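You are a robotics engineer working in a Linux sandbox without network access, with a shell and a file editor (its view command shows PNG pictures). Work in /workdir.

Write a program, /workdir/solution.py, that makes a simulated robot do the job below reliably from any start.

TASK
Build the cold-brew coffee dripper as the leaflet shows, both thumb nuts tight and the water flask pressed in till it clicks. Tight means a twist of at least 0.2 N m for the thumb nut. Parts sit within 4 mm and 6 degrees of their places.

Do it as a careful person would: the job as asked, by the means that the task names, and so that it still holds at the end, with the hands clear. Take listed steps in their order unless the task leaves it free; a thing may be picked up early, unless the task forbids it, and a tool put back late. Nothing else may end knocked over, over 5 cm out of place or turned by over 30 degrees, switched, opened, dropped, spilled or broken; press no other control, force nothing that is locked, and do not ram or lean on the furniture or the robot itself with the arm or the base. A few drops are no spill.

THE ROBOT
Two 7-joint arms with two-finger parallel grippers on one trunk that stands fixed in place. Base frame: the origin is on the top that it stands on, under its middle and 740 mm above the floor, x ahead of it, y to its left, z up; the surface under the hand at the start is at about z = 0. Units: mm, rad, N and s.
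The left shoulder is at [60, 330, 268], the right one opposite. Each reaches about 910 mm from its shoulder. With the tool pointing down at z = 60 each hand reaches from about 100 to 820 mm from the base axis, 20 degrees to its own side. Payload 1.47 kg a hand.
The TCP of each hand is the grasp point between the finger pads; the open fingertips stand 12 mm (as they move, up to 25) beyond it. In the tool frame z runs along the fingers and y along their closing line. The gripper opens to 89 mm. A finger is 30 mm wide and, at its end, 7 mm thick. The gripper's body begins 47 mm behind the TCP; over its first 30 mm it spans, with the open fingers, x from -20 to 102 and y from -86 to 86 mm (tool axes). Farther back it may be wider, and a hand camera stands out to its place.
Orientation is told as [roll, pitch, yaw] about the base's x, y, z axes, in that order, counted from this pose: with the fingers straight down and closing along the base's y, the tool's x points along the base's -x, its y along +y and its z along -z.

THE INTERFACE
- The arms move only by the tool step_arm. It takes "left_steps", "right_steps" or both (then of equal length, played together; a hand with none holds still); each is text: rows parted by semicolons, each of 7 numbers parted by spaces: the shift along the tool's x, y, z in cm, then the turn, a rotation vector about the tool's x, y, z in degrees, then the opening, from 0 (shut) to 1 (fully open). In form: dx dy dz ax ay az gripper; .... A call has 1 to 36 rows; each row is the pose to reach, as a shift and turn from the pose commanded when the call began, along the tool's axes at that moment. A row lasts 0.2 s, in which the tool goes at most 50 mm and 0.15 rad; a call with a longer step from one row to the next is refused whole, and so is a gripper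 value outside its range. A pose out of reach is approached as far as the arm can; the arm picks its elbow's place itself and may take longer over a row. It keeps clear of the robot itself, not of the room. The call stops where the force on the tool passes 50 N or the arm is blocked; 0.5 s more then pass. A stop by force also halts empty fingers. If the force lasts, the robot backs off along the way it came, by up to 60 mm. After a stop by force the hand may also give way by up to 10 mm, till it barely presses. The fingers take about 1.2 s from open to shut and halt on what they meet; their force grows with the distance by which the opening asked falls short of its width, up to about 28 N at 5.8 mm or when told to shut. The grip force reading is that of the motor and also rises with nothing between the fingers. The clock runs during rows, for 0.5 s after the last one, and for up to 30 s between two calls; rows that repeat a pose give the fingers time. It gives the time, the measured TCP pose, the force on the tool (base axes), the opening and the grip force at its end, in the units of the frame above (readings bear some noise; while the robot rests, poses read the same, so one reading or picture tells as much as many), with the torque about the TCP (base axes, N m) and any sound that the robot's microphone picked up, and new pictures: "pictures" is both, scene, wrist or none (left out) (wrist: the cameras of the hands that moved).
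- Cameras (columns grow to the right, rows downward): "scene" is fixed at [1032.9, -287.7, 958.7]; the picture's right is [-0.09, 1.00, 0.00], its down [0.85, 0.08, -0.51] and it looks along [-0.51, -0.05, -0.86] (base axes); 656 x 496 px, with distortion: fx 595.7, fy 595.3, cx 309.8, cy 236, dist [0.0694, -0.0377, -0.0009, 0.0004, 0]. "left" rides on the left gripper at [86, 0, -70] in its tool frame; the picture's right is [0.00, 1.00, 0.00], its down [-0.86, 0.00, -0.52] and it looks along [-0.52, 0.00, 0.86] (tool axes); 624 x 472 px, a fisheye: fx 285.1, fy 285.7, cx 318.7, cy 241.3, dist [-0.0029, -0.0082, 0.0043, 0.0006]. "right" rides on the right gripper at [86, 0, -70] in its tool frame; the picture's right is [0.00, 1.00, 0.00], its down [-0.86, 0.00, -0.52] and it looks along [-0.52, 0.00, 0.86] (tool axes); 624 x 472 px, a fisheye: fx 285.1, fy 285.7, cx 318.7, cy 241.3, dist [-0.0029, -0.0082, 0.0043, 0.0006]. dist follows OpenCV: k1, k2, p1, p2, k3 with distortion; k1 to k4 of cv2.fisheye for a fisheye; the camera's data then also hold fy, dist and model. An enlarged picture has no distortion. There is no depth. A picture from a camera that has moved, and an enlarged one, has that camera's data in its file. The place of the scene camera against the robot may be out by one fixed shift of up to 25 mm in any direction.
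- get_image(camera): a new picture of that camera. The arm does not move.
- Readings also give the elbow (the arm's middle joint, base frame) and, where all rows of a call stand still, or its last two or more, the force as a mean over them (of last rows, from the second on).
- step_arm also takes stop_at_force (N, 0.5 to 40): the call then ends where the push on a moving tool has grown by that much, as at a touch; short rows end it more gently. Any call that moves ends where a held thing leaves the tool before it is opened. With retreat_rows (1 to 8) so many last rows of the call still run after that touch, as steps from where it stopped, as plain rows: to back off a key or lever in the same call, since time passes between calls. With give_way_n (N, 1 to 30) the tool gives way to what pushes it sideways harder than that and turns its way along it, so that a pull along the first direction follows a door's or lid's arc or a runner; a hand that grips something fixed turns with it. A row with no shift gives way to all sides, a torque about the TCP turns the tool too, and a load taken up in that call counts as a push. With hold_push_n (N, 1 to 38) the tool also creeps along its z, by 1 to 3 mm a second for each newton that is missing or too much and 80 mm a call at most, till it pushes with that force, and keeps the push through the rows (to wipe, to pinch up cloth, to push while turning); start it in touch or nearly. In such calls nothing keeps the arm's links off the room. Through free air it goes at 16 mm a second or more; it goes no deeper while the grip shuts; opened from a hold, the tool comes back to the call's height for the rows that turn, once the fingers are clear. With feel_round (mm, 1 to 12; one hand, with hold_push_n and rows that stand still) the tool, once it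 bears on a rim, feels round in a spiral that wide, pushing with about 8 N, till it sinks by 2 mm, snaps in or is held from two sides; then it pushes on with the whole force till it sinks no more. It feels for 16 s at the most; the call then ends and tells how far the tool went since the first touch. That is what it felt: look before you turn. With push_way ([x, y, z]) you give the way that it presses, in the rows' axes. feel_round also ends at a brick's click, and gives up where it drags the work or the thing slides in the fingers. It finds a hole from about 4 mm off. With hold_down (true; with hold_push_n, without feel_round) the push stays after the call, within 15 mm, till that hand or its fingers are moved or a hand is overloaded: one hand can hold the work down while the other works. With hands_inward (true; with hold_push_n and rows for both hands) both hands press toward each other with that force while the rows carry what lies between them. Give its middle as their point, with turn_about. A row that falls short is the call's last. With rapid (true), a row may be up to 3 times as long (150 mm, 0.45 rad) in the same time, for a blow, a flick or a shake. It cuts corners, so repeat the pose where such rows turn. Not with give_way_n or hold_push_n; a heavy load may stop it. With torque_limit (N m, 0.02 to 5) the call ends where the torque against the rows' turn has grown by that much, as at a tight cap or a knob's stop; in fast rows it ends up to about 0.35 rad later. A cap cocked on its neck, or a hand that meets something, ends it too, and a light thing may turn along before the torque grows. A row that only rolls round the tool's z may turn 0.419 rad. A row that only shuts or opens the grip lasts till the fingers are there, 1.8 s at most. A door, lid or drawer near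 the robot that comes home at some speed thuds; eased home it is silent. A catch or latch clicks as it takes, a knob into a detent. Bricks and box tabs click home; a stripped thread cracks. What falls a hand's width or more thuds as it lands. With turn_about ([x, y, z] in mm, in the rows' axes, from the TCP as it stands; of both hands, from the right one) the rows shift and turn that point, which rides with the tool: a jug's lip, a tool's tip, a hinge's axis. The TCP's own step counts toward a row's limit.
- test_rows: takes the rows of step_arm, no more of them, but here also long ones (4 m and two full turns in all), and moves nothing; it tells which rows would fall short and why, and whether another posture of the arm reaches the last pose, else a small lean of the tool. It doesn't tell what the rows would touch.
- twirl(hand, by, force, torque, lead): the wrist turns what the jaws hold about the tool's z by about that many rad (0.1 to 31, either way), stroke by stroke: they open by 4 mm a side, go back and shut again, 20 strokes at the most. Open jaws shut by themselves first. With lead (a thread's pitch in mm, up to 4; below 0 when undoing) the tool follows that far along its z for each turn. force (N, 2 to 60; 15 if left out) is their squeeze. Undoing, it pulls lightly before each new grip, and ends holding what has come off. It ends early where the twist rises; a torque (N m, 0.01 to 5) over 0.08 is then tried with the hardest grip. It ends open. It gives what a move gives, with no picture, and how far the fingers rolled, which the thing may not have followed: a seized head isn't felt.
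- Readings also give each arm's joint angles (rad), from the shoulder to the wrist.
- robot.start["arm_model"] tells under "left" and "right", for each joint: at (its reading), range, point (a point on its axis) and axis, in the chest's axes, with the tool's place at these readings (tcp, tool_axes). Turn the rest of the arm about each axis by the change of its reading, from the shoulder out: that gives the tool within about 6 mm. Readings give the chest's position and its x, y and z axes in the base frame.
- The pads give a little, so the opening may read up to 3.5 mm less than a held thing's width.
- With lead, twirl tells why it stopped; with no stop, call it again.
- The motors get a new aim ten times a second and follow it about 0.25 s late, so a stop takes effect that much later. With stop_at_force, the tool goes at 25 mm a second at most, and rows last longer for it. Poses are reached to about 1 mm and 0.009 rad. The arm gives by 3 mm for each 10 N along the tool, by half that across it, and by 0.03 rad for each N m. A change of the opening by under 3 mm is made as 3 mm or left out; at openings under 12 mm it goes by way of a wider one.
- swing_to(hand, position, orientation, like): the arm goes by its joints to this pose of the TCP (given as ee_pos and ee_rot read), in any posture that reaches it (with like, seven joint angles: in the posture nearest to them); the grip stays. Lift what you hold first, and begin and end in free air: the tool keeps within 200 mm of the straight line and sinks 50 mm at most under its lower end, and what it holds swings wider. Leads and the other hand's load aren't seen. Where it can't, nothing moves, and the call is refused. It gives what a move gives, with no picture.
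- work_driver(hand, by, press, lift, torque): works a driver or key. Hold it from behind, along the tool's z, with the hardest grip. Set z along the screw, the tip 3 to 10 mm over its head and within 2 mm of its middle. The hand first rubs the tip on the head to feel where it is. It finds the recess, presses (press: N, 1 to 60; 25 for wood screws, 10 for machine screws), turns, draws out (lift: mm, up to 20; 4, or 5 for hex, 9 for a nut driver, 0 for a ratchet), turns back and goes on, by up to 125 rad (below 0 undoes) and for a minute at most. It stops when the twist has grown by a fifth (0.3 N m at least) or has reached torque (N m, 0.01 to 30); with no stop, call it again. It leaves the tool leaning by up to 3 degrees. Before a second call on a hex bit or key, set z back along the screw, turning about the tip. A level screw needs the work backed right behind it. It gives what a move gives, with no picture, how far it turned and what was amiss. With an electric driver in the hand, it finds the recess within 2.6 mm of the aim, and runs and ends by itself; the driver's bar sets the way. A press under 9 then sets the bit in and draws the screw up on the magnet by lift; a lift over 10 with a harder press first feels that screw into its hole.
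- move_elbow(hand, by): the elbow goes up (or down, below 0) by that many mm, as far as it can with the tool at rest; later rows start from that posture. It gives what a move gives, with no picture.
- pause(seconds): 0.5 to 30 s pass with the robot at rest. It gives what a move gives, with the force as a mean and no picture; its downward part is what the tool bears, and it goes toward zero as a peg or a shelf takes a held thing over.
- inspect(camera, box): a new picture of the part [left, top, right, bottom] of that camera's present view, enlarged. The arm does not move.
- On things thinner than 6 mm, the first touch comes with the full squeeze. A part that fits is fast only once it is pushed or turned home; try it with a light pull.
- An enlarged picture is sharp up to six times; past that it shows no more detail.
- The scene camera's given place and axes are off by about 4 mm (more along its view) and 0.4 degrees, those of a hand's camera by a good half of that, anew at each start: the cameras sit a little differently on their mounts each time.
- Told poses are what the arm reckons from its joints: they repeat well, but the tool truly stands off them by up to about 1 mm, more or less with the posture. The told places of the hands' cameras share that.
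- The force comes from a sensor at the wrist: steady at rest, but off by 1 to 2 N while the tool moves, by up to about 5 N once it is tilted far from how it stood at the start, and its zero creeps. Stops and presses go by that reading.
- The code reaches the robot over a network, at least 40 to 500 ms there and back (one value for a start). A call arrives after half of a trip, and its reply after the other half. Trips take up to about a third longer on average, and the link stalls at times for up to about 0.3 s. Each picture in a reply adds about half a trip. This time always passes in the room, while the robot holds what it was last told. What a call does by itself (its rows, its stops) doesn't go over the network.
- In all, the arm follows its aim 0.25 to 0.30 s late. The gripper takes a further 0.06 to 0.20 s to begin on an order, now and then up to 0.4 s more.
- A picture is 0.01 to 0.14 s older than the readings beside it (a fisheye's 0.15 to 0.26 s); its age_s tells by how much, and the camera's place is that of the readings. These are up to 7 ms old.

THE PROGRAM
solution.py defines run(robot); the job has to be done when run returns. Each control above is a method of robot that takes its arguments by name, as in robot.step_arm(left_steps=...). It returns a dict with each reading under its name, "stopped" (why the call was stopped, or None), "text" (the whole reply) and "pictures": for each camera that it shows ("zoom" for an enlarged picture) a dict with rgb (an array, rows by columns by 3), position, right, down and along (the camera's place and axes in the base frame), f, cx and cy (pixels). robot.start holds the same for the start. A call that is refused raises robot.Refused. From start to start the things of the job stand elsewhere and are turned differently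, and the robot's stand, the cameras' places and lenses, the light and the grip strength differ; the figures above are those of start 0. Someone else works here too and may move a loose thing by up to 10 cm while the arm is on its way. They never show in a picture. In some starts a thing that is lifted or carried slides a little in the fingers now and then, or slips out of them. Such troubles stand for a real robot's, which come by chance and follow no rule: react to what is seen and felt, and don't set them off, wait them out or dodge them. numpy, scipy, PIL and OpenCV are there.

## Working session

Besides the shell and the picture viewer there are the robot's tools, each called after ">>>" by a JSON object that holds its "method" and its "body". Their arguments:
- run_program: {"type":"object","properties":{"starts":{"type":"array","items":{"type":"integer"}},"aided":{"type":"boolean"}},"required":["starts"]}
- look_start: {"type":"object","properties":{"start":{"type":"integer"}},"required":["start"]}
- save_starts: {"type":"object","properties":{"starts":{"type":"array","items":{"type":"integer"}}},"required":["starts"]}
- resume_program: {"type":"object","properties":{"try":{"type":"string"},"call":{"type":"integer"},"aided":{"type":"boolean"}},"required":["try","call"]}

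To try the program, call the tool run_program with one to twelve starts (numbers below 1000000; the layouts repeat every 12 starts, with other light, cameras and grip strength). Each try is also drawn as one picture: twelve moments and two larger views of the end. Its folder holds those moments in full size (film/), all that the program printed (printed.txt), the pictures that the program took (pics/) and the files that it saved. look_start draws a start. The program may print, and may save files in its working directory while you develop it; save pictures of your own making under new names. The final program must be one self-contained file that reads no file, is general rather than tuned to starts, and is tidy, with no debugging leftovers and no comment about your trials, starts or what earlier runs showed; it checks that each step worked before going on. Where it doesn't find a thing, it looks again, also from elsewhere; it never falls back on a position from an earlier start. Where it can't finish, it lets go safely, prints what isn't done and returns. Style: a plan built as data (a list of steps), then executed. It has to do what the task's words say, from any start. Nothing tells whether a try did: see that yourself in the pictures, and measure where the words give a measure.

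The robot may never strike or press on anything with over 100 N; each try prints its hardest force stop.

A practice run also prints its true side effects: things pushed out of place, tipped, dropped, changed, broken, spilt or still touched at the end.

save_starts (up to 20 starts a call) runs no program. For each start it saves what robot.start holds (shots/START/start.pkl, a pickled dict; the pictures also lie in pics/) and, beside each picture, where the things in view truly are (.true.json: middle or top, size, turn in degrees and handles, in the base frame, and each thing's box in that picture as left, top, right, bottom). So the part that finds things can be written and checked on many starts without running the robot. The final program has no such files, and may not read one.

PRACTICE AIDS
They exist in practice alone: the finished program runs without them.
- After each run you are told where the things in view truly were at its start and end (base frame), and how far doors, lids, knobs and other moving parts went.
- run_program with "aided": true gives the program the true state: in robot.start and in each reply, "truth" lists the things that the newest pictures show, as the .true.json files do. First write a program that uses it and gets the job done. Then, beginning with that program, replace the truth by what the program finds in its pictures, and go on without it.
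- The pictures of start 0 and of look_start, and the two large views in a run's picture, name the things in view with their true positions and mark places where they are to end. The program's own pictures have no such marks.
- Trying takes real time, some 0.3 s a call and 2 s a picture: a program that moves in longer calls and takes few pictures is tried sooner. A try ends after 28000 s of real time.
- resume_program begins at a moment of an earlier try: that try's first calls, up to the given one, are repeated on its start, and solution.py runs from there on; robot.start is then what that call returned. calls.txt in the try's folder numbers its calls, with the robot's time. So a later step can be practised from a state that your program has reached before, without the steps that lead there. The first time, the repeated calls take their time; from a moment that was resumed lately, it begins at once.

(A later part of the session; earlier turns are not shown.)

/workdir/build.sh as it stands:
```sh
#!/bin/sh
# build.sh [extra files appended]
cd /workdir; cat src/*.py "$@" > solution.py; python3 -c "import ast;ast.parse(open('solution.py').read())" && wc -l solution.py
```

```bash
cd /workdir && cat src/80_work* src/90_plan*
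```

```text
# ---------------------------------------------------------------- handling


def differs(a, b, distance, angle):
    return np.any(np.array(apart(a, b)) > (distance, angle))


def over(arm, seat, height):
    """The tool pose, nearest to the present one, that holds a part squarely at a height over its seat."""
    body = arm.held
    axes = turn_onto(body.pose[:3, 2], seat.pose[:3, 2]) @ body.pose[:3, :3]
    if body.kind.folds:
        axes = axes @ spin(2, wrap(body.kind.folds * yaw_of(axes.T @ seat.pose[:3, 0])) / body.kind.folds)
    return frame(seat.pose[:3, 3] + height * Z, axes) @ inverse(arm.grip)


def height_over(arm, seat):
    return arm.held.pose[2, 3] - seat.pose[2, 3]


class Hands:
    """Takes parts up and sets them down."""

    def __init__(self, rig, scout):
        self.rig, self.planner, self.scout = rig, rig.planner, scout
        self.origin = None      # the seat from which the held part was taken

    def approach(self, body, visit):
        """Brings an open hand to a part, looking at that on the way; gives the arm."""
        arm, tool = self.rig.arms[visit.side], inverse(visit.grip)
        self.scout.prepare(arm)
        self.rig.withdraw(arm, visit.opening)
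        self.rig.swing(arm, visit.back_joints)
        for way, pace in ((35, 10), (0, 4)):
            view = self.rig.close_up(arm.side, around(body, 15))
            if body.home is None and not self.scout.track(view, body):
                raise Astray(body, "isn't where it was")
            if body.home is not None and not self.scout.track_dripper([view], body.middle):
                raise Astray(self.scout.one(PLINTH), "isn't where it was")
            goal = body.pose @ tool
            if differs(goal, visit.pose, 9, 0.2):
                raise Setback(f"the {body.kind.name} has moved")
            try:
                self.rig.glide(arm, shifted(goal, -way * goal[:3, 2]), pace, stop_at_force=6)
            except Setback:
                self.planner.barred.append((arm.side, visit.pose))
                raise
        return arm

    def look_in_hand(self, arm, view=None):
        if not self.scout.track_held(view or self.rig.close_up(arm.side, around(arm.held, 15)), arm):
            self.rig.settle()
            raise Astray(arm.held, "doesn't lie in the hand as it should")

    def pick(self, body, visit, entry=0.0):
        """Takes a part up, out of a guide as deep as entry; gives the arm."""
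        arm = self.approach(body, visit)
        self.origin = Seat(body.pose, entry)
        self.rig.open(arm, 0)
        if abs(arm.gap + 0.3 - body.kind.grip[2]) > 3:
            self.planner.barred.append((arm.side, visit.pose))
            self.rig.open(arm, visit.opening)
            raise Astray(body, "isn't between the fingers as it should be")
        arm.hold(body, arm.pose @ with_axis_across(inverse(arm.pose) @ body.pose, body.kind))
        lifts = [shifted(arm.pose, pose[:3, 3] - visit.pose[:3, 3]) for pose in visit.lifts]
        if self.rig.step(arm, lifts, stop_at_force=15)["stopped"]:
            self.rig.settle()
            raise Setback(f"the {body.kind.name} caught on something")
        self.look_in_hand(arm)
        return arm

    def descend(self, arm, seat, gate):
        """Lowers a held part till it meets something, slowly at the gate and near its seat."""
        heights = [height_over(arm, seat)]
        while heights[-1] > -6:
            heights.append(heights[-1] - (4 if 8 < heights[-1] < gate - 4 else 1))
        self.rig.step(arm, [shifted(arm.pose, (height - heights[0]) * Z) for height in heights], stop_at_force=5)

    def release(self, arm, visit):
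        """Opens the hand and takes it back along its axis."""
        arm.held = None
        self.rig.open(arm, visit.opening)
        self.rig.glide(arm, shifted(arm.pose, visit.backs[-1][:3, 3] - visit.pose[:3, 3]), 10, stop_at_force=8)

    def put_down(self, arm, seats):
        """Sets a held part down in one of some seats; tells whether there was a way to."""
        body = arm.held
        visit = self.planner.placing(arm.side, body, seats, arm.grip)
        if not visit:
            return False
        self.rig.swing(arm, visit.lift_joints)
        self.scout.track_held(self.rig.close_up(arm.side, around(body, 15)), arm)
        seat = Seat(visit.pose @ visit.grip)
        self.rig.step(arm, straight(arm.pose, over(arm, seat, 8), 8), stop_at_force=5)
        self.descend(arm, seat, 0)
        self.release(arm, visit)
        if not self.scout.track(self.rig.close_up(arm.side, around(body, 15)), body):
            raise Astray(body, "didn't stay where it was put")
        return True

    def resting_places(self, body):
        """Groups of free seats for a part: upright if it can stand, and lying if it is round or long."""
        return [self.planner.resting_places(body, lying) for lying in (False, True)
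                if (body.kind.folds != 2 if lying else body.kind.stands)]

    def put_aside(self, arm):
        """Sets a held part down on a free spot, or else where it came from."""
        self.rig.withdraw(arm)
        groups = self.resting_places(arm.held)
        return any(self.put_down(arm, seats) for seats in (groups[0], [self.origin], groups[-1]))

    def relay(self, body, entry):
        """Takes a part to a free spot, where it can be gripped anew; tells whether there was a way to."""
        for seats in self.resting_places(body):
            visit = self.planner.transfer(body, seats, entry=entry)
            if visit:
                arm = self.pick(body, visit, entry)
                if not self.put_down(arm, seats):
                    raise Setback(f"there is no way to set the {body.kind.name} down")
                return True
        return False


# ---------------------------------------------------------------- the steps


@dataclass
class Survey:
    """Finds the board, the leaflet, the plinth and the loose parts."""
    kinds: tuple
    title = "find the parts"
    action = "survey"


@dataclass
class Fit:
    """Sets a part on its hosts, with its foot at a place in the frame of each."""
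    part: str
    kind: Kind
    hosts: tuple
    place: tuple
    entry: float        # how far above its place the part begins to be guided
    gate: float         # how far above its place the guide gets tight
    rest: float = 0.0   # how far above its place it comes to rest by itself
    action = "install"

    @property
    def title(self):
        return f"set in the {self.part}"


@dataclass
class Tighten:
    """Turns a nut till it takes a twist (N m)."""
    part: str
    torque: float
    title: str
    action = "tighten"


@dataclass
class Press:
    """Presses a part down by its rim, harder each time (N), till it clicks."""
    part: str
    forces: tuple
    title: str
    action = "press"


ATTEMPTS = 8
THREAD_PITCH = 1.25
RIM_GAP = 49.0      # the opening at which both fingertips bear on the flask's rim


class Builder:
    """Carries out the steps of a plan."""

    def __init__(self, robot, plan):
        self.plan, self.bodies = plan, []
        self.rig = Rig(robot, self.bodies)
        self.planner, self.scout = self.rig.planner, Searcher(self.rig)
        self.hands = Hands(self.rig, self.scout)
        self.fits = {step.part: step for step in plan if isinstance(step, Fit)}
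        self.parts = {}         # the bodies of the dripper, by name
        self.done = []          # steps
        self.astray = []        # bodies that have to be found again
        self.at_nut = None      # the visit of a hand that has set a nut on and is still round it

    def carry_out(self):
        """Works through the plan; gives the steps that aren't done."""
        setbacks, troubled = collections.Counter(), False
        while left := [step for step in self.plan if step not in self.done]:
            step = left[0]
            LOG.say("=====", step.title); LOG.save()  #DEV
            try:
                if troubled and self.parts:
                    self.recover(step)
                getattr(self, step.action)(step)
                self.done.append(step)
                self.planner.barred.clear()
                troubled = False
            except (Setback, ValueError, self.rig.robot.Refused) as setback:
                print(f"{step.title}: {setback}")
                LOG.say("SETBACK", setback, "" if isinstance(setback, Setback) else traceback.format_exc())  #DEV
                if isinstance(setback, Astray) and self.parts and setback.body not in self.astray:
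                    self.astray.append(setback.body)
                setbacks[step.title] += 1
                troubled, self.at_nut = True, None
                if setbacks[step.title] == ATTEMPTS:
                    break
        self.stand_clear()
        return left

    def clear_hands(self):
        """Leaves both hands empty and out from among things."""
        for arm in self.rig.arms.values():
            if arm.held:
                self.rig.open(arm, 0)
                self.hands.put_aside(arm)
            if not arm.held and arm.opening == 0:
                self.rig.open(arm, min(FULL_GAP, arm.gap + 10))
            self.rig.withdraw(arm)

    def recover(self, step):
        """Puts down what is held, and finds again what has gone astray."""
        for body in self.astray:
            if body in self.planner.things() and body.home is None and gaps(around(body, 0), self.planner.things(body)).min() > 8:
                self.bodies.remove(body)
        self.clear_hands()
        for body in sorted(self.astray, key=lambda body: body.kind is not PLINTH):
            if body.kind is PLINTH:
                self.scout.seek_dripper()
            elif all(arm.held is not body for arm in self.rig.arms.values()):
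                poses = [body.pose] if body in self.bodies else []
                self.bodies[:] = [other for other in self.bodies if other is not body]
                if isinstance(step, Fit) and step.kind is body.kind and not poses and self.depth(step, body, 60):
                    poses = [shifted(self.seat(step).pose, step.rest * Z)]
                self.scout.seek(body.kind, poses, body.middle)
            self.astray.remove(body)

    def stand_clear(self):
        for _ in range(3):
            with contextlib.suppress(Setback, ValueError, self.rig.robot.Refused):
                self.clear_hands()
                for arm in self.rig.arms.values():
                    self.rig.park(arm)
                return

    def survey(self, step):
        self.scout.survey(step.kinds)
        self.parts["plinth"] = self.scout.one(PLINTH)

    def seat(self, step):
        """Where a step's part belongs, by the latest that is known of its hosts."""
        gates = np.array([to_world(self.parts[host].pose, step.place + step.gate * Z) for host in step.hosts])
        along = gates[0] - gates[1] if len(gates) == 2 else self.parts["plinth"].pose[:3, 0]
        return Seat(frame(gates.mean(0) - step.gate * Z, spin(2, yaw_of(along))), step.entry)

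    def loose(self):
        return [body for body in self.bodies if body.kind.grip and body.home is None]

    def depth(self, step, body, within=15):
        """How far a part that is at the place of a step has to be lifted to be free of it; 0 if it is elsewhere."""
        offset = body.pose[:3, 3] - self.seat(step).pose[:3, 3]
        return max(1, step.entry - offset[2]) if np.hypot(*offset[:2]) < within and offset[2] > -10 else 0

    def is_seated(self, step, body, rest):
        offset = body.pose[:3, 3] - self.seat(step).pose[:3, 3] - rest * Z
        LOG.say("   seated?", offset, np.degrees(body.tilt))  #DEV
        return np.hypot(*offset[:2]) < 3.2 and abs(offset[2]) < 2.8 and body.tilt < np.radians(5)

    def fetch(self, step):
        """Takes up a part in a grip that suits its seat; one that lies wrong, or is hemmed in, is first moved."""
        for _ in range(4):
            parts = [body for body in self.loose() if body.kind is step.kind]
            for body in parts:
                entry = self.depth(step, body)
                visit = self.planner.transfer(body, [self.seat(step)], step.kind is NUT, entry)
                if visit:
                    return self.hands.pick(body, visit, entry)
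            distances = {body: gaps(around(body, 0), parts, 99).min() for body in self.loose() if body not in parts}
            neighbours = sorted((body for body in distances if distances[body] < 70), key=distances.get)
            LOG.say("RELAY")  #DEV
            if not any(self.hands.relay(body, self.depth(step, body)) for body in parts + neighbours):
                break
        self.planner.barred.clear()
        raise Astray(parts[0], "can't be gripped where it seems to be")

    def line_up(self, arm, step, grip, height, first=False):
        """Measures the held part and its seat in one picture, and holds it at a height over that.

        Tells whether it could, which it can't if the part has slid or meets something.
        """
        gate = self.seat(step).pose[:3, 3] + step.gate * Z
        view = self.rig.close_up(arm.side, np.vstack([around(arm.held, 10), gate + 35 * np.vstack([X, Y, Z, -X, -Y, -Z])]))
        self.hands.look_in_hand(arm, view)
        if not self.scout.track_dripper([view], gate, PLAYS if first else PLAYS[:1]) and first:
            raise Astray(self.parts["plinth"], "isn't where it was")
        if differs(arm.grip @ frame(Z * step.kind.grip[1]), grip @ frame(Z * step.kind.grip[1]), 5, 0.09):
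            return False
        goal = over(arm, self.seat(step), height)
        LOG.say("   miss", (goal @ arm.grip - arm.held.pose)[:3, 3], "h", height_over(arm, self.seat(step)), "turn", np.degrees(apart(goal, arm.pose)[1]))  #DEV
        if apart(goal, arm.pose)[1] < 0.012:
            goal = shifted(arm.pose, (goal @ arm.grip - arm.held.pose)[:3, 3])
        return not self.rig.step(arm, straight(arm.pose, goal, 5), stop_at_force=5)["stopped"]

    def sink(self, arm, step):
        """Lowers the held part into its seat, feeling round where it catches; tells whether it got there."""
        seat = self.seat(step)
        for push in (10, 10, 16, None):
            self.hands.descend(arm, seat, step.gate)
            LOG.say("   stop at", height_over(arm, seat), arm.force)  #DEV
            if height_over(arm, seat) < step.rest + 2.5:
                return True
            if push:
                self.rig.step(arm, [arm.pose] * 2, hold_push_n=push, feel_round=3, push_way=(-arm.pose[2, :3]).tolist())
        return False

    def insert(self, arm, step):
        """Takes the held part to its seat and into it; gives the visit of the hand."""
        for _ in range(3):
            grip = arm.grip
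            visit = self.planner.placing(arm.side, arm.held, [self.seat(step)], grip)
            if not visit:
                break
            self.rig.swing(arm, visit.lift_joints)
            if step.kind.folds == 2:
                self.rig.glide(arm, shifted(arm.pose, 55 * unit(arm.held.pose[:3, 1] * np.sign(
                    arm.held.pose[:3, 1] @ (SHOULDER[arm.side] - arm.pose[:3, 3])))))
            self.rig.sounds = ""
            if (self.line_up(arm, step, grip, step.entry + 15, True) and self.line_up(arm, step, grip, step.gate + 5)
                    and self.line_up(arm, step, grip, step.gate + 3) and self.sink(arm, step)):
                return visit
            rise = step.entry + 30 - height_over(arm, self.seat(step))
            if rise > 0:
                self.rig.glide(arm, shifted(arm.pose, rise * Z), 5, stop_at_force=25)
        raise Setback(f"the {step.part} doesn't go in")

    def verify(self, arm, step, body, rest):
        """Makes sure that a part that has been let go of sits at a height over its place."""
        view = self.rig.close_up(arm.side, around(body, 25))
        self.scout.track_dripper([view], body.middle)
        if self.scout.track(view, body) and self.is_seated(step, body, rest):
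            return
        views = self.scout.close_views(body)
        self.scout.track_dripper(views, body.middle)
        if not self.scout.examine(body, views):
            raise Astray(body, "isn't in its place")
        if not self.is_seated(step, body, rest):
            raise Setback(f"the {step.part} doesn't sit right")

    def install(self, step):
        body = next((body for body in self.loose() if body.kind is step.kind and self.depth(step, body)
                     and self.is_seated(step, body, step.rest)), None)
        if not body:
            arm = next((arm for arm in self.rig.arms.values() if arm.held), None) or self.fetch(step)
            body, visit = arm.held, self.insert(arm, step)
            if step.kind is NUT and np.hypot(*arm.grip[:2, 3]) < 1.5 and angle_between(arm.grip[:3, 2], -Z) < 0.06:
                self.at_nut, arm.held = visit, None
            else:
                self.hands.release(arm, visit)
                self.verify(arm, step, body, step.rest)
        self.adopt(step, body, step.rest)
        if not self.at_nut:
            self.scout.move_dripper(self.parts["plinth"].pose)

    def adopt(self, step, body, rest):
        """Makes a part one with the dripper, at a height over its place."""
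        hosts = [self.parts[host].home for host in step.hosts]
        body.home = frame(np.mean([to_world(home, step.place) for home in hosts], 0) + rest * Z)
        body.pose = shifted(self.seat(step).pose, rest * Z)
        self.parts[step.part] = body

    def reach(self, body, tool):
        """The visit of a hand to a part of the dripper, with the tool at a pose in the part's frame."""
        for side in SIDES:
            visit = self.planner.placing(side, body, [Seat(body.pose, 30)], inverse(tool))
            if visit:
                return visit
        self.planner.barred.clear()
        raise Setback(f"no hand gets to the {body.kind.name}")

    def tighten(self, step):
        nut, fit_step, visit = self.parts[step.part], self.fits[step.part], self.at_nut
        if not visit:
            visit = self.reach(nut, next(tool for _, axial, tool in grips(NUT) if axial))
            self.hands.approach(nut, visit)
        arm, self.at_nut = self.rig.arms[visit.side], None
        for _ in range(5):
            reply = self.rig.call("twirl", hand=arm.side, by=31, force=15, torque=step.torque, lead=THREAD_PITCH)
            if reply["stopped"]:
                break
        self.hands.release(arm, visit)
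        self.adopt(fit_step, nut, 0)
        nut.home = None
        try:
            self.verify(arm, fit_step, nut, 0)
        except Setback as setback:
            height = nut.pose[2, 3] - self.seat(fit_step).pose[2, 3]
            if isinstance(setback, Astray) or not self.depth(fit_step, nut, 4):
                self.done.remove(fit_step)
            else:
                self.adopt(fit_step, nut, height)
            raise
        self.adopt(fit_step, nut, 0)
        if "torque asked for" not in (reply["stopped"] or ""):
            raise Setback(f"the {step.part} didn't take the twist")

    def press(self, step):
        body = self.parts[step.part]
        visit = self.reach(body, frame(Z * (body.shape.box[1, 2] + fingertip(RIM_GAP) + 5), POINTING_DOWN))
        visit.opening = RIM_GAP
        arm = self.hands.approach(body, visit)
        start = arm.pose
        for force in step.forces:
            way = int(arm.pose[2, 3] - start[2, 3]) + 23
            self.rig.step(arm, [shifted(arm.pose, -k * Z) for k in range(1, way)],
                          **({"stop_at_force": force} if force <= 40 else {}))
            if clicked := any(sound in self.rig.sounds for sound in ("snap", "click")):
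                break
        self.rig.glide(arm, shifted(start, 55 * Z), 10)
        if not clicked:
            raise Setback(f"the {step.part} didn't click")
        self.adopt(self.fits[step.part], body, 0)


# ---------------------------------------------------------------- the plan

POSTS = ("first post", "second post")
PLAN = [
    Survey((NARROW_SHELF, WIDE_SHELF, POST, POST, FLASK, LID, GLASS, CARAFE, VALVE, NUT, NUT, SIEVE)),
    Fit("first post", POST, ("plinth",), (SPAN, 0, 8), entry=26, gate=26),
    Fit("second post", POST, ("plinth",), (-SPAN, 0, 8), entry=26, gate=26),
    Fit("carafe", CARAFE, ("plinth",), (0, 0, 34), entry=4, gate=4),
    Fit("wide shelf", WIDE_SHELF, POSTS, (0, 0, 121.9), entry=124, gate=100),
    Fit("grounds glass", GLASS, ("wide shelf",), (0, 0, -12), entry=22, gate=22),
    Fit("sieve", SIEVE, ("grounds glass",), (0, 0, 45.1), entry=25, gate=25),
    Fit("narrow shelf", NARROW_SHELF, POSTS, (0, 0, 221.9), entry=24, gate=24),
    Fit("first nut", NUT, POSTS[:1], (0, 0, 232), entry=14, gate=14, rest=9),
    Tighten("first nut", 0.3, "tighten the first nut"),
    Fit("second nut", NUT, POSTS[1:], (0, 0, 232), entry=14, gate=14, rest=9),
    Tighten("second nut", 0.3, "tighten the second nut"),
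    Tighten("first nut", 0.3, "make sure that the first nut is still tight"),
    Fit("valve", VALVE, ("narrow shelf",), (0, 0, -18), entry=28, gate=19),
    Fit("flask", FLASK, ("valve",), (0, 0, 32), entry=14, gate=14, rest=1.5),
    Press("flask", (22, 32, 40, 50), "press the flask in"),
    Fit("lid", LID, ("flask",), (0, 0, 78), entry=7, gate=7),
]


def run(robot):
    builder = Builder(robot, PLAN)
    LOG.rig = builder.rig  #DEV
    left = builder.carry_out()
    LOG.save()  #DEV
    print("Not done: " + "; ".join(step.title for step in left) if left else "The dripper is built.")
```

```bash
cd /workdir && cat dev/log.py lg; ./build.sh dev/log.py
```

```text
import pickle,time as _time,traceback,sys
np.set_printoptions(precision=2,suppress=True,linewidth=200)
class Log:
    def __init__(s): s.fits=[]; s.lines=[]; s.n=0; s.t=0; s.vs={}; s.rig=None; s.hush=False
    def call(s,control,args,reply):
        s.n+=1; s.t=reply['time']
        side=args.get('hand') or ('left' if 'left_steps' in args else 'right')
        if control!='pause': s.lines.append(f"   [{s.n}] t{s.t:.0f} {control} {side[0]} { {k:(v if k[-5:]!='steps' else v.count(';')+1) for k,v in args.items() if k not in ('hand','like','position','orientation','push_way')} } -> {reply[side+'_ee_pos']} F{reply[side+'_contact_force']} g{reply[side+'_finger_gap']} {(reply['stopped'] or '').split('; the commanded')[0]} {[l for l in reply['text'].splitlines() if not l.startswith(('left','right','time','chest','stopped','fingers r')) or l.startswith('fingers r')] or ''}")
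    def pic(s): s.n+=1
    def say(s,*a):
        s.lines.append(' '.join(('%.2f'%x if isinstance(x,(float,np.floating)) else str(x)) for x in a).replace('np.float64','').replace('array','').replace('\n',' '))
    def keep(s,items,play): s.items,s.play=items,play
    def pack(s,v):
        if not hasattr(v,'packed'): v.packed=cv2.imencode('.jpg',v.rgb,[1,96])[1]
        return dict(png=v.packed,f=v.focal,c=v.centre,model=v.model,dist=v.dist,camera=v.camera,grey=v.grey,arms=getattr(v,'arms',None),cam=getattr(v,'cam',None))
    def views(s,tag,views):
        if s.rig: s.vs.setdefault(tag,[]).append(dict(views=[s.pack(v) for v in views],bodies=[(b.kind.name,b.pose) for b in s.rig.planner.bodies]))
    def fit(s,views,ag):
        if not s.rig or s.hush: return
        f=sys._getframe(1); tag=f.f_code.co_name
        while tag in ('best_fit','measure'): f=f.f_back; tag=f.f_code.co_name
        names={id(k.shape):k.name for k in globals().values() if isinstance(k,Kind)}
        b=s.items[0][1]; b=b.rides_on or b
        s.say(f'  fit#{len(s.fits)}',tag,names.get(id(s.items[0][0])),f'| {ag:.2f} p{s.play} {b.departure[:3].round(1)} {np.degrees(b.departure[3:]).round(1)}')
        s.fits.append(dict(tag=tag,views=[s.pack(v) for v in views],
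            items=[(names.get(id(sh)),b.pose,b.prior@inverse(b.pivot),b.stiffness,b.pivot) for sh,b in s.items],ag=[ag],arms={k:(a.pose,a.joints,a.gap) for k,a in s.rig.arms.items()},bodies=[(b.kind.name,b.pose) for b in s.rig.planner.bodies]))
    def save(s):
        open('log.txt','w').write('\n'.join(s.lines)); pickle.dump(s.fits,open('fits.pkl','wb')); pickle.dump(s.vs,open('views.pkl','wb'))
LOG=Log()
#!/bin/sh
# lg run [grep -v pattern]
f=$(ls -d /workdir/runs/$1*)/log.txt
sed -e "s/'right_steps': //; s/'left_steps': //; s/stop_at_force/saf/; s/stopped in row/row/; s/ (right hand): the force on the tool changed by as much as was asked/ TOUCH/" $f | grep -v "${2:-swing_to\|step_arm r {1}}" | cut -c1-${3:-260}
2427 solution.py
```

>>> {"method": "run_program", "body": {"starts": [24,25,26,27,30,33]}}

```text
start 24: the program ran to its end; ended at 611 s after 392 calls; force stops 0; side effects: tower post0 is still touched; picture: runs/017_start24/film.png
truly, at the start (base frame, mm): stepped post middle [438.0, -184.0, 27.0], turned 51.0 degrees; stepped post middle [484.0, -138.0, 27.0], turned 51.0 degrees; small carafe middle [196.0, -309.0, 44.0], turned 161.0 degrees; wide shelf middle [509.0, -396.0, 24.0], turned -135.0 degrees; grounds glass middle [225.0, -95.0, 46.0], turned 175.0 degrees; drip sieve middle [378.0, 0.0, 31.0], turned -56.0 degrees; narrow shelf middle [587.0, -474.0, 24.0], turned -135.0 degrees; drip valve middle [170.0, -218.0, 34.0], turned -98.0 degrees; flask lid middle [77.0, -112.0, 26.0], turned 15.0 degrees; thumb nut middle [709.0, -375.0, 19.0], turned -100.0 degrees; thumb nut middle [697.0, -249.0, 8.0], turned 62.0 degrees; water flask middle [200.0, 70.0, 40.0], turned -165.0 degrees; dripper leaflet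 middle [377.0, -683.0, 133.0], turned 137.0 degrees; dripper parts board middle [396.0, -226.0, 20.0], turned 135.0 degrees; dripper plinth middle [354.0, -269.0, 30.0], turned 135.0 degrees
truly, at the end (base frame, mm): stepped post middle [73.0, -616.0, 797.0], turned -18.0 degrees; stepped post middle [301.0, -216.0, 142.0], turned -135.0 degrees; small carafe middle [195.0, -309.0, 44.0], turned 161.0 degrees; wide shelf middle [509.0, -396.0, 24.0], turned -135.0 degrees; grounds glass middle [225.0, -95.0, 46.0], turned 175.0 degrees; drip sieve middle [378.0, 0.0, 31.0], turned -56.0 degrees; narrow shelf middle [587.0, -474.0, 24.0], turned -135.0 degrees; drip valve middle [170.0, -218.0, 34.0], turned -98.0 degrees; flask lid middle [77.0, -112.0, 26.0], turned 15.0 degrees; thumb nut middle [709.0, -375.0, 19.0], turned -100.0 degrees; thumb nut middle [697.0, -249.0, 8.0], turned 62.0 degrees; water flask middle [196.0, 70.0, 40.0], turned 180.0 degrees
set in the second post: the right arm finds no way
set in the second post: the right arm finds no way
set in the second post: the right arm finds no way
set in the second post: the right arm finds no way
set in the second post: the right arm finds no way
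set in the second post: the right arm finds no way
set in the second post: the right arm finds no way
set in the second post: the right arm finds no way
Not done: set in the second post; set in the carafe; set in the wide shelf; set in the grounds glass; set in the sieve; set in the narrow shelf; set in the first nut; tighten the first nut; set in the second nut; tighten the second nut; make sure that the first nut is still tight; set in the valve; set in the flask; press the flask in; set in the lid

start 25: the program ran to its end; ended at 1393 s after 581 calls; force stops 0; side effects: none; picture: runs/017_start25/film.png
truly, at the start (base frame, mm): stepped post middle [438.0, -184.0, 27.0], turned 51.0 degrees; stepped post middle [484.0, -138.0, 27.0], turned 51.0 degrees; small carafe middle [127.0, -230.0, 45.0], turned -125.0 degrees; wide shelf middle [509.0, -396.0, 24.0], turned -135.0 degrees; grounds glass middle [262.0, -85.0, 46.0], turned 135.0 degrees; drip sieve middle [185.0, -153.0, 31.0], turned -174.0 degrees; narrow shelf middle [587.0, -474.0, 24.0], turned -135.0 degrees; drip valve middle [246.0, 11.0, 34.0], turned -59.0 degrees; flask lid middle [113.0, -85.0, 26.0], turned 135.0 degrees; thumb nut middle [450.0, -21.0, 8.0], turned 45.0 degrees; thumb nut middle [629.0, -232.0, 19.0], turned 2.0 degrees; water flask middle [328.0, -30.0, 40.0], turned 175.0 degrees; dripper parts board middle [396.0, -226.0, 20.0], turned 135.0 degrees; dripper plinth middle [354.0, -269.0, 30.0], turned 135.0 degrees; dripper leaflet middle [402.0, -713.0, 133.0], turned 140.0 degrees
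truly, at the end (base frame, mm): stepped post middle [301.0, -216.0, 142.0], turned -136.0 degrees; stepped post middle [406.0, -322.0, 142.0], turned -138.0 degrees; small carafe middle [355.0, -268.0, 84.0], turned -153.0 degrees; wide shelf middle [354.0, -269.0, 146.0], turned 135.0 degrees; grounds glass middle [354.0, -268.0, 164.0], turned 90.0 degrees; drip sieve middle [355.0, -269.0, 194.0], turned -145.0 degrees; narrow shelf middle [354.0, -269.0, 246.0], turned -45.0 degrees; drip valve middle [355.0, -269.0, 246.0], turned -73.0 degrees; flask lid middle [355.0, -269.0, 348.0], turned 150.0 degrees; thumb nut middle [406.0, -322.0, 259.0], turned -1.0 degrees; thumb nut middle [301.0, -216.0, 259.0], turned -7.0 degrees; water flask middle [355.0, -269.0, 298.0], turned 26.0 degrees; water filter funnel middle [-28.0, -933.0, 339.0], turned -135.0 degrees; filter jug middle [-10.0, -915.0, 235.0], turned -135.0 degrees; dripper leaflet middle [402.0, -713.0, 133.0], turned 140.0 degrees
set in the lid: the lid isn't where it was
set in the lid: the lid can't be gripped where it seems to be
The dripper is built.

start 26: the program ran to its end; ended at 312 s after 171 calls; force stops 0; side effects: none; picture: runs/017_start26/film.png
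truly, at the start (base frame, mm): stepped post middle [438.0, -184.0, 27.0], turned 52.0 degrees; stepped post middle [484.0, -138.0, 27.0], turned 52.0 degrees; small carafe middle [83.0, -130.0, 50.0], turned 120.0 degrees; wide shelf middle [509.0, -396.0, 24.0], turned -135.0 degrees; grounds glass middle [203.0, 93.0, 46.0], turned 11.0 degrees; drip sieve middle [456.0, -25.0, 27.0], turned -176.0 degrees; narrow shelf middle [587.0, -474.0, 24.0], turned -135.0 degrees; drip valve middle [356.0, 86.0, 17.0], turned 23.0 degrees; flask lid middle [149.0, -45.0, 26.0], turned 82.0 degrees; thumb nut middle [371.0, -424.0, 19.0], turned -159.0 degrees; thumb nut middle [718.0, -283.0, 8.0], turned -159.0 degrees; water flask middle [178.0, -292.0, 32.0], turned -112.0 degrees; dripper plinth middle [354.0, -269.0, 30.0], turned 135.0 degrees; dripper parts board middle [396.0, -226.0, 20.0], turned 135.0 degrees; dripper leaflet middle [388.0, -686.0, 133.0], turned 137.0 degrees
truly, at the end (base frame, mm): stepped post middle [438.0, -184.0, 27.0], turned 52.0 degrees; stepped post middle [484.0, -138.0, 27.0], turned 52.0 degrees; small carafe middle [83.0, -130.0, 50.0], turned 120.0 degrees; wide shelf middle [509.0, -396.0, 24.0], turned -135.0 degrees; grounds glass middle [203.0, 93.0, 46.0], turned 11.0 degrees; drip sieve middle [456.0, -25.0, 27.0], turned -176.0 degrees; narrow shelf middle [587.0, -474.0, 24.0], turned -135.0 degrees; drip valve middle [356.0, 86.0, 17.0], turned 23.0 degrees; flask lid middle [149.0, -45.0, 26.0], turned 82.0 degrees; thumb nut middle [371.0, -424.0, 19.0], turned -159.0 degrees; thumb nut middle [718.0, -283.0, 8.0], turned -159.0 degrees; water flask middle [178.0, -292.0, 32.0], turned -112.0 degrees; filter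 jug middle [-10.0, -915.0, 235.0], turned -135.0 degrees; dripper leaflet middle [388.0, -686.0, 133.0], turned 137.0 degrees
find the parts: the board, the plinth and the leaflet weren't all found
find the parts: the board, the plinth and the leaflet weren't all found
find the parts: the board, the plinth and the leaflet weren't all found
find the parts: the board, the plinth and the leaflet weren't all found
find the parts: the board, the plinth and the leaflet weren't all found
find the parts: the board, the plinth and the leaflet weren't all found
find the parts: the board, the plinth and the leaflet weren't all found
find the parts: the board, the plinth and the leaflet weren't all found
Not done: find the parts; set in the first post; set in the second post; set in the carafe; set in the wide shelf; set in the grounds glass; set in the sieve; set in the narrow shelf; set in the first nut; tighten the first nut; set in the second nut; tighten the second nut; make sure that the first nut is still tight; set in the valve; set in the flask; press the flask in; set in the lid

start 27: the program ran to its end; ended at 304 s after 172 calls; force stops 0; side effects: none; picture: runs/017_start27/film.png
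truly, at the start (base frame, mm): stepped post middle [438.0, -184.0, 27.0], turned 53.0 degrees; stepped post middle [484.0, -138.0, 27.0], turned 53.0 degrees; small carafe middle [165.0, -144.0, 50.0], turned -52.0 degrees; wide shelf middle [509.0, -396.0, 24.0], turned -135.0 degrees; grounds glass middle [334.0, -28.0, 46.0], turned 79.0 degrees; drip sieve middle [403.0, 32.0, 26.0], turned 128.0 degrees; narrow shelf middle [587.0, -474.0, 24.0], turned -135.0 degrees; drip valve middle [91.0, -181.0, 23.0], turned -117.0 degrees; flask lid middle [185.0, 123.0, 20.0], turned -166.0 degrees; thumb nut middle [704.0, -268.0, 8.0], turned 178.0 degrees; thumb nut middle [516.0, -89.0, 11.0], turned 130.0 degrees; water flask middle [208.0, -67.0, 40.0], turned 134.0 degrees; dripper leaflet middle [376.0, -657.0, 133.0], turned 135.0 degrees; dripper parts board middle [396.0, -226.0, 20.0], turned 135.0 degrees; dripper plinth middle [354.0, -269.0, 30.0], turned 135.0 degrees
truly, at the end (base frame, mm): stepped post middle [438.0, -184.0, 27.0], turned 53.0 degrees; stepped post middle [484.0, -138.0, 27.0], turned 53.0 degrees; small carafe middle [165.0, -144.0, 50.0], turned -52.0 degrees; wide shelf middle [509.0, -396.0, 24.0], turned -135.0 degrees; grounds glass middle [334.0, -28.0, 46.0], turned 79.0 degrees; drip sieve middle [403.0, 32.0, 26.0], turned 128.0 degrees; narrow shelf middle [587.0, -474.0, 24.0], turned -135.0 degrees; drip valve middle [91.0, -181.0, 23.0], turned -117.0 degrees; flask lid middle [185.0, 123.0, 20.0], turned -166.0 degrees; thumb nut middle [704.0, -268.0, 8.0], turned 178.0 degrees; thumb nut middle [516.0, -89.0, 11.0], turned 130.0 degrees; water flask middle [208.0, -67.0, 40.0], turned 134.0 degrees; filter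 jug middle [-10.0, -915.0, 235.0], turned -135.0 degrees; dripper leaflet middle [376.0, -657.0, 133.0], turned 135.0 degrees
find the parts: the board, the plinth and the leaflet weren't all found
find the parts: the board, the plinth and the leaflet weren't all found
find the parts: the plinth isn't where it seemed
find the parts: the board, the plinth and the leaflet weren't all found
find the parts: the board, the plinth and the leaflet weren't all found
find the parts: the board, the plinth and the leaflet weren't all found
find the parts: the plinth isn't where it seemed
find the parts: the board, the plinth and the leaflet weren't all found
Not done: find the parts; set in the first post; set in the second post; set in the carafe; set in the wide shelf; set in the grounds glass; set in the sieve; set in the narrow shelf; set in the first nut; tighten the first nut; set in the second nut; tighten the second nut; make sure that the first nut is still tight; set in the valve; set in the flask; press the flask in; set in the lid

start 30: the program ran to its end; ended at 1479 s after 667 calls; force stops 0; side effects: none; picture: runs/017_start30/film.png
truly, at the start (base frame, mm): stepped post middle [438.0, -184.0, 27.0], turned 48.0 degrees; stepped post middle [484.0, -138.0, 27.0], turned 48.0 degrees; small carafe middle [365.0, -20.0, 50.0], turned 44.0 degrees; wide shelf middle [509.0, -396.0, 24.0], turned -135.0 degrees; grounds glass middle [246.0, -96.0, 46.0], turned -102.0 degrees; drip sieve middle [211.0, 93.0, 31.0], turned -66.0 degrees; narrow shelf middle [587.0, -474.0, 24.0], turned -135.0 degrees; drip valve middle [120.0, -72.0, 34.0], turned -10.0 degrees; flask lid middle [71.0, -160.0, 22.0], turned -39.0 degrees; thumb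 nut middle [646.0, -245.0, 19.0], turned -39.0 degrees; thumb nut middle [712.0, -287.0, 12.0], turned 155.0 degrees; water flask middle [167.0, -241.0, 40.0], turned -116.0 degrees; dripper parts board middle [396.0, -226.0, 20.0], turned 135.0 degrees; dripper plinth middle [354.0, -269.0, 30.0], turned 135.0 degrees; dripper leaflet middle [440.0, -704.0, 133.0], turned 137.0 degrees
truly, at the end (base frame, mm): stepped post middle [301.0, -216.0, 142.0], turned -136.0 degrees; stepped post middle [407.0, -322.0, 142.0], turned -137.0 degrees; small carafe middle [354.0, -268.0, 84.0], turned 1.0 degrees; wide shelf middle [354.0, -269.0, 146.0], turned 135.0 degrees; grounds glass middle [354.0, -269.0, 164.0], turned -131.0 degrees; drip sieve middle [356.0, -268.0, 194.0], turned -126.0 degrees; narrow shelf middle [354.0, -268.0, 246.0], turned -45.0 degrees; drip valve middle [354.0, -269.0, 246.0], turned -25.0 degrees; flask lid middle [70.0, -161.0, 22.0], turned -39.0 degrees; thumb nut middle [301.0, -216.0, 259.0], turned -48.0 degrees; thumb nut middle [407.0, -322.0, 259.0], turned -63.0 degrees; water flask middle [171.0, -243.0, 40.0], turned -33.0 degrees; water filter funnel middle [-28.0, -933.0, 339.0], turned -135.0 degrees; filter jug middle [-10.0, -915.0, 235.0], turned -135.0 degrees
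set in the flask: the right arm finds no way
set in the flask: the right arm finds no way
set in the flask: the right arm finds no way
set in the flask: the right arm finds no way
set in the flask: the right arm finds no way
set in the flask: the right arm finds no way
set in the flask: the right arm finds no way
set in the flask: the right arm finds no way
Not done: set in the flask; press the flask in; set in the lid

start 33: the program ran to its end; ended at 3239 s after 1373 calls; force stops 0; side effects: none; picture: runs/017_start33/film.png
truly, at the start (base frame, mm): stepped post middle [438.0, -184.0, 27.0], turned 55.0 degrees; stepped post middle [484.0, -138.0, 27.0], turned 55.0 degrees; small carafe middle [137.0, -255.0, 42.0], turned -99.0 degrees; wide shelf middle [509.0, -396.0, 24.0], turned -135.0 degrees; grounds glass middle [157.0, 156.0, 28.0], turned 46.0 degrees; drip sieve middle [340.0, 29.0, 31.0], turned 12.0 degrees; narrow shelf middle [587.0, -474.0, 24.0], turned -135.0 degrees; drip valve middle [255.0, 9.0, 34.0], turned -139.0 degrees; flask lid middle [78.0, -183.0, 20.0], turned -169.0 degrees; thumb nut middle [774.0, -427.0, 8.0], turned 11.0 degrees; thumb nut middle [607.0, -149.0, 8.0], turned 83.0 degrees; water flask middle [306.0, -76.0, 40.0], turned -53.0 degrees; dripper parts board middle [396.0, -226.0, 20.0], turned 135.0 degrees; dripper plinth middle [354.0, -269.0, 30.0], turned 135.0 degrees
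truly, at the end (base frame, mm): stepped post middle [301.0, -215.0, 142.0], turned -137.0 degrees; stepped post middle [406.0, -322.0, 142.0], turned -136.0 degrees; small carafe middle [355.0, -268.0, 84.0], turned -116.0 degrees; wide shelf middle [354.0, -269.0, 146.0], turned 135.0 degrees; grounds glass middle [353.0, -269.0, 164.0], turned -134.0 degrees; drip sieve middle [354.0, -267.0, 194.0], turned -30.0 degrees; narrow shelf middle [353.0, -268.0, 246.0], turned -45.0 degrees; drip valve middle [255.0, 9.0, 34.0], turned -139.0 degrees; flask lid middle [77.0, -184.0, 20.0], turned -169.0 degrees; thumb nut middle [301.0, -215.0, 259.0], turned -166.0 degrees; thumb nut middle [474.0, -179.0, 24.0], turned 180.0 degrees; water flask middle [304.0, -79.0, 40.0], turned -124.0 degrees; water filter funnel middle [-28.0, -933.0, 339.0], turned -135.0 degrees; dripper leaflet middle [348.0, -666.0, 133.0], turned 140.0 degrees; filter jug middle [-10.0, -915.0, 235.0], turned -135.0 degrees
set in the first nut: the thumb nut can't be gripped where it seems to be
set in the first nut: the thumb nut isn't where it was
set in the first nut: the thumb nut can't be gripped where it seems to be
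set in the second nut: the thumb nut can't be gripped where it seems to be
set in the second nut: the thumb nut can't be gripped where it seems to be
set in the second nut: the thumb nut can't be gripped where it seems to be
set in the second nut: the thumb nut can't be gripped where it seems to be
set in the second nut: the thumb nut slipped out of the fingers
set in the second nut: the thumb nut can't be gripped where it seems to be
set in the second nut: the thumb nut slipped out of the fingers
set in the second nut: the thumb nut can't be gripped where it seems to be
Not done: set in the second nut; tighten the second nut; make sure that the first nut is still tight; set in the valve; set in the flask; press the flask in; set in the lid
```

```bash
cd /workdir; ./lg 017_start26 | head -40; ./lg 017_start27 | head -30
```

```text
===== find the parts
   [1] t3 step_arm l {5, 'saf': 20} -> [462.0, -9.2, 328.5] F[0.1, 0.1, 0.4] g88.7  
sheets ('parts board', (0.53), ([724., 622.,   0.]), 135) ('leaflet', (0.75), ([ 376., -698.,    0.]), 141)
plinth 0 None
sheets ('parts board', (0.55), ([844., 586.,   0.]), 87) ('leaflet', (0.7), ([ 376., -698.,    0.]), 141)
plinth 0.40 [[   1.     -0.1    -0.   1075.84]  [   0.1     1.     -0.    125.05]  [   0.      0.      1.     11.08]  [   0.      0.      0.      1.  ]]
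SETBACK the board, the plinth and the leaflet weren't all found 
===== find the parts
sheets ('parts board', (0.53), ([868., 526.,   0.]), 54) ('leaflet', (0.56), ([  28., -818.,    0.]), -33)
plinth 0.39 [[ -0.73  -0.68  -0.   560.28]  [  0.68  -0.73  -0.   264.31]  [ -0.    -0.     1.    11.01]  [  0.     0.     0.     1.  ]]
sheets ('parts board', (0.52), ([892., 574.,   0.]), 75) ('leaflet', (0.56), ([  28., -818.,    0.]), -33)
plinth 0.43 [[   0.95   -0.3     0.   1093.07]  [   0.3     0.95    0.    244.09]  [  -0.      0.      1.     10.93]  [   0.      0.      0.      1.  ]]
SETBACK the board, the plinth and the leaflet weren't all found 
===== find the parts
sheets ('parts board', (0.54), ([868., 526.,   0.]), 54) ('leaflet', (0.51), ([  28., -818.,    0.]), -33)
plinth 0 None
sheets ('parts board', (0.53), ([892., 574.,   0.]), 75) ('leaflet', (0.51), ([  28., -818.,    0.]), -33)
plinth 0.36 [[   1.     -0.01    0.   1076.23]  [   0.01    1.     -0.    219.21]  [  -0.      0.      1.     11.12]  [   0.      0.      0.      1.  ]]
SETBACK the board, the plinth and the leaflet weren't all found 
===== find the parts
sheets ('parts board', (0.54), ([868., 526.,   0.]), 54) ('leaflet', (0.55), ([  28., -818.,    0.]), -33)
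plinth 0 None
sheets ('parts board', (0.53), ([892., 586.,   0.]), 75) ('leaflet', (0.55), ([  28., -818.,    0.]), -33)
plinth 0.37 [[   1.     -0.03    0.   1094.95]  [   0.03    1.      0.    275.74]  [  -0.     -0.      1.     10.97]  [   0.      0.      0.      1.  ]]
SETBACK the board, the plinth and the leaflet weren't all found 
===== find the parts
sheets ('parts board', (0.53), ([868., 526.,   0.]), 54) ('leaflet', (0.52), ([  28., -818.,    0.]), -33)
plinth 0.30 [[ -0.59  -0.81   0.   667.51]  [  0.81  -0.59  -0.   112.83]  [  0.     0.     1.    11.09]  [  0.     0.     0.     1.  ]]
sheets ('parts board', (0.53), ([892., 574.,   0.]), 75) ('leaflet', (0.52), ([  28., -818.,    0.]), -33)
plinth 0.41 [[  -0.74   -0.67   -0.   1040.65]  [   0.67   -0.74   -0.    272.97]  [   0.     -0.      1.     10.91]  [   0.      0.      0.      1.  ]]
SETBACK the board, the plinth and the leaflet weren't all found 
===== find the parts
sheets ('parts board', (0.53), ([880., 526.,   0.]), 54) ('leaflet', (0.49), ([  28., -818.,    0.]), -33)
plinth 0.36 [[ -0.82  -0.57   0.   425.56]  [  0.57  -0.82   0.   374.36]  [ -0.     0.     1.    10.99]  [  0.     0.     0.     1.  ]]
sheets ('parts board', (0.52), ([892., 574.,   0.]), 75) ('leaflet', (0.49), ([  28., -818.,    0.]), -33)
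plinth 0.36 [[   0.57   -0.82    0.   1038.23]  [   0.82    0.57    0.    253.98]  [  -0.      0.      1.     10.8 ]  [   0.      0.      0.      1.  ]]
SETBACK the board, the plinth and the leaflet weren't all found 
===== find the parts
sheets ('parts board', (0.53), ([868., 526.,   0.]), 54) ('leaflet', (0.53), ([  28., -818.,    0.]), -33)
plinth 0 None
===== find the parts
   [1] t2 step_arm l {2, 'saf': 20} -> [388.2, -46.0, 325.9] F[0.5, -0.1, 0.0] g88.7  
   [2] t4 step_arm r {3, 'saf': 20} -> [384.2, -513.2, 328.4] F[-0.1, 0.0, -0.1] g88.7  
sheets ('parts board', (0.55), ([712., 610.,   0.]), 144) ('leaflet', (0.78), ([ 352., -674.,    0.]), 141)
plinth 0 None
sheets ('parts board', (0.55), ([844., 586.,   0.]), 87) ('leaflet', (0.74), ([ 364., -674.,    0.]), 141)
plinth 0.49 [[  -0.97   -0.24   -0.   1077.43]  [   0.24   -0.97   -0.    284.16]  [   0.     -0.      1.     11.05]  [   0.      0.      0.      1.  ]]
SETBACK the board, the plinth and the leaflet weren't all found 
===== find the parts
sheets ('parts board', (0.46), ([868., 538.,   0.]), 54) ('leaflet', (0.57), ([  28., -818.,    0.]), -33)
plinth 0 None
sheets ('parts board', (0.51), ([892., 586.,   0.]), 75) ('leaflet', (0.57), ([  28., -818.,    0.]), -33)
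plinth 0.41 [[   0.97   -0.24    0.   1081.84]  [   0.24    0.97    0.    228.65]  [  -0.     -0.      1.     11.03]  [   0.      0.      0.      1.  ]]
SETBACK the board, the plinth and the leaflet weren't all found 
===== find the parts
sheets ('parts board', (0.46), ([868., 538.,   0.]), 54) ('leaflet', (0.52), ([-176.,  742.,    0.]), 93)
plinth 0 None
sheets ('parts board', (0.5), ([880., 586.,   0.]), 75) ('leaflet', (0.52), ([  28., -818.,    0.]), -33)
plinth 0.56 [[  0.91  -0.4   -0.   997.25]  [  0.4    0.91  -0.   283.17]  [  0.    -0.     1.    11.06]  [  0.     0.     0.     1.  ]]
  fit#0 calibrate plinth | 0.00 p6 [0. 0. 0.] [0. 0. 0.]
cal [0. 0. 0. 0. 0. 0.] [997.25 283.17  11.06]
SETBACK the plinth isn't where it seemed 
===== find the parts
sheets ('parts board', (0.45), ([868., 538.,   0.]), 54) ('leaflet', (0.57), ([  28., -818.,    0.]), -33)
plinth 0 None
sheets ('parts board', (0.51), ([892., 574.,   0.]), 75) ('leaflet', (0.57), ([  28., -818.,    0.]), -33)
plinth 0.48 [[   0.3    -0.95   -0.   1047.73]  [   0.95    0.3    -0.    258.4 ]  [   0.     -0.      1.     11.12]  [   0.      0.      0.      1.  ]]
SETBACK the board, the plinth and the leaflet weren't all found 
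===== find the parts
sheets ('parts board', (0.45), ([868., 538.,   0.]), 54) ('leaflet', (0.52), ([  28., -818.,    0.]), -33)
```

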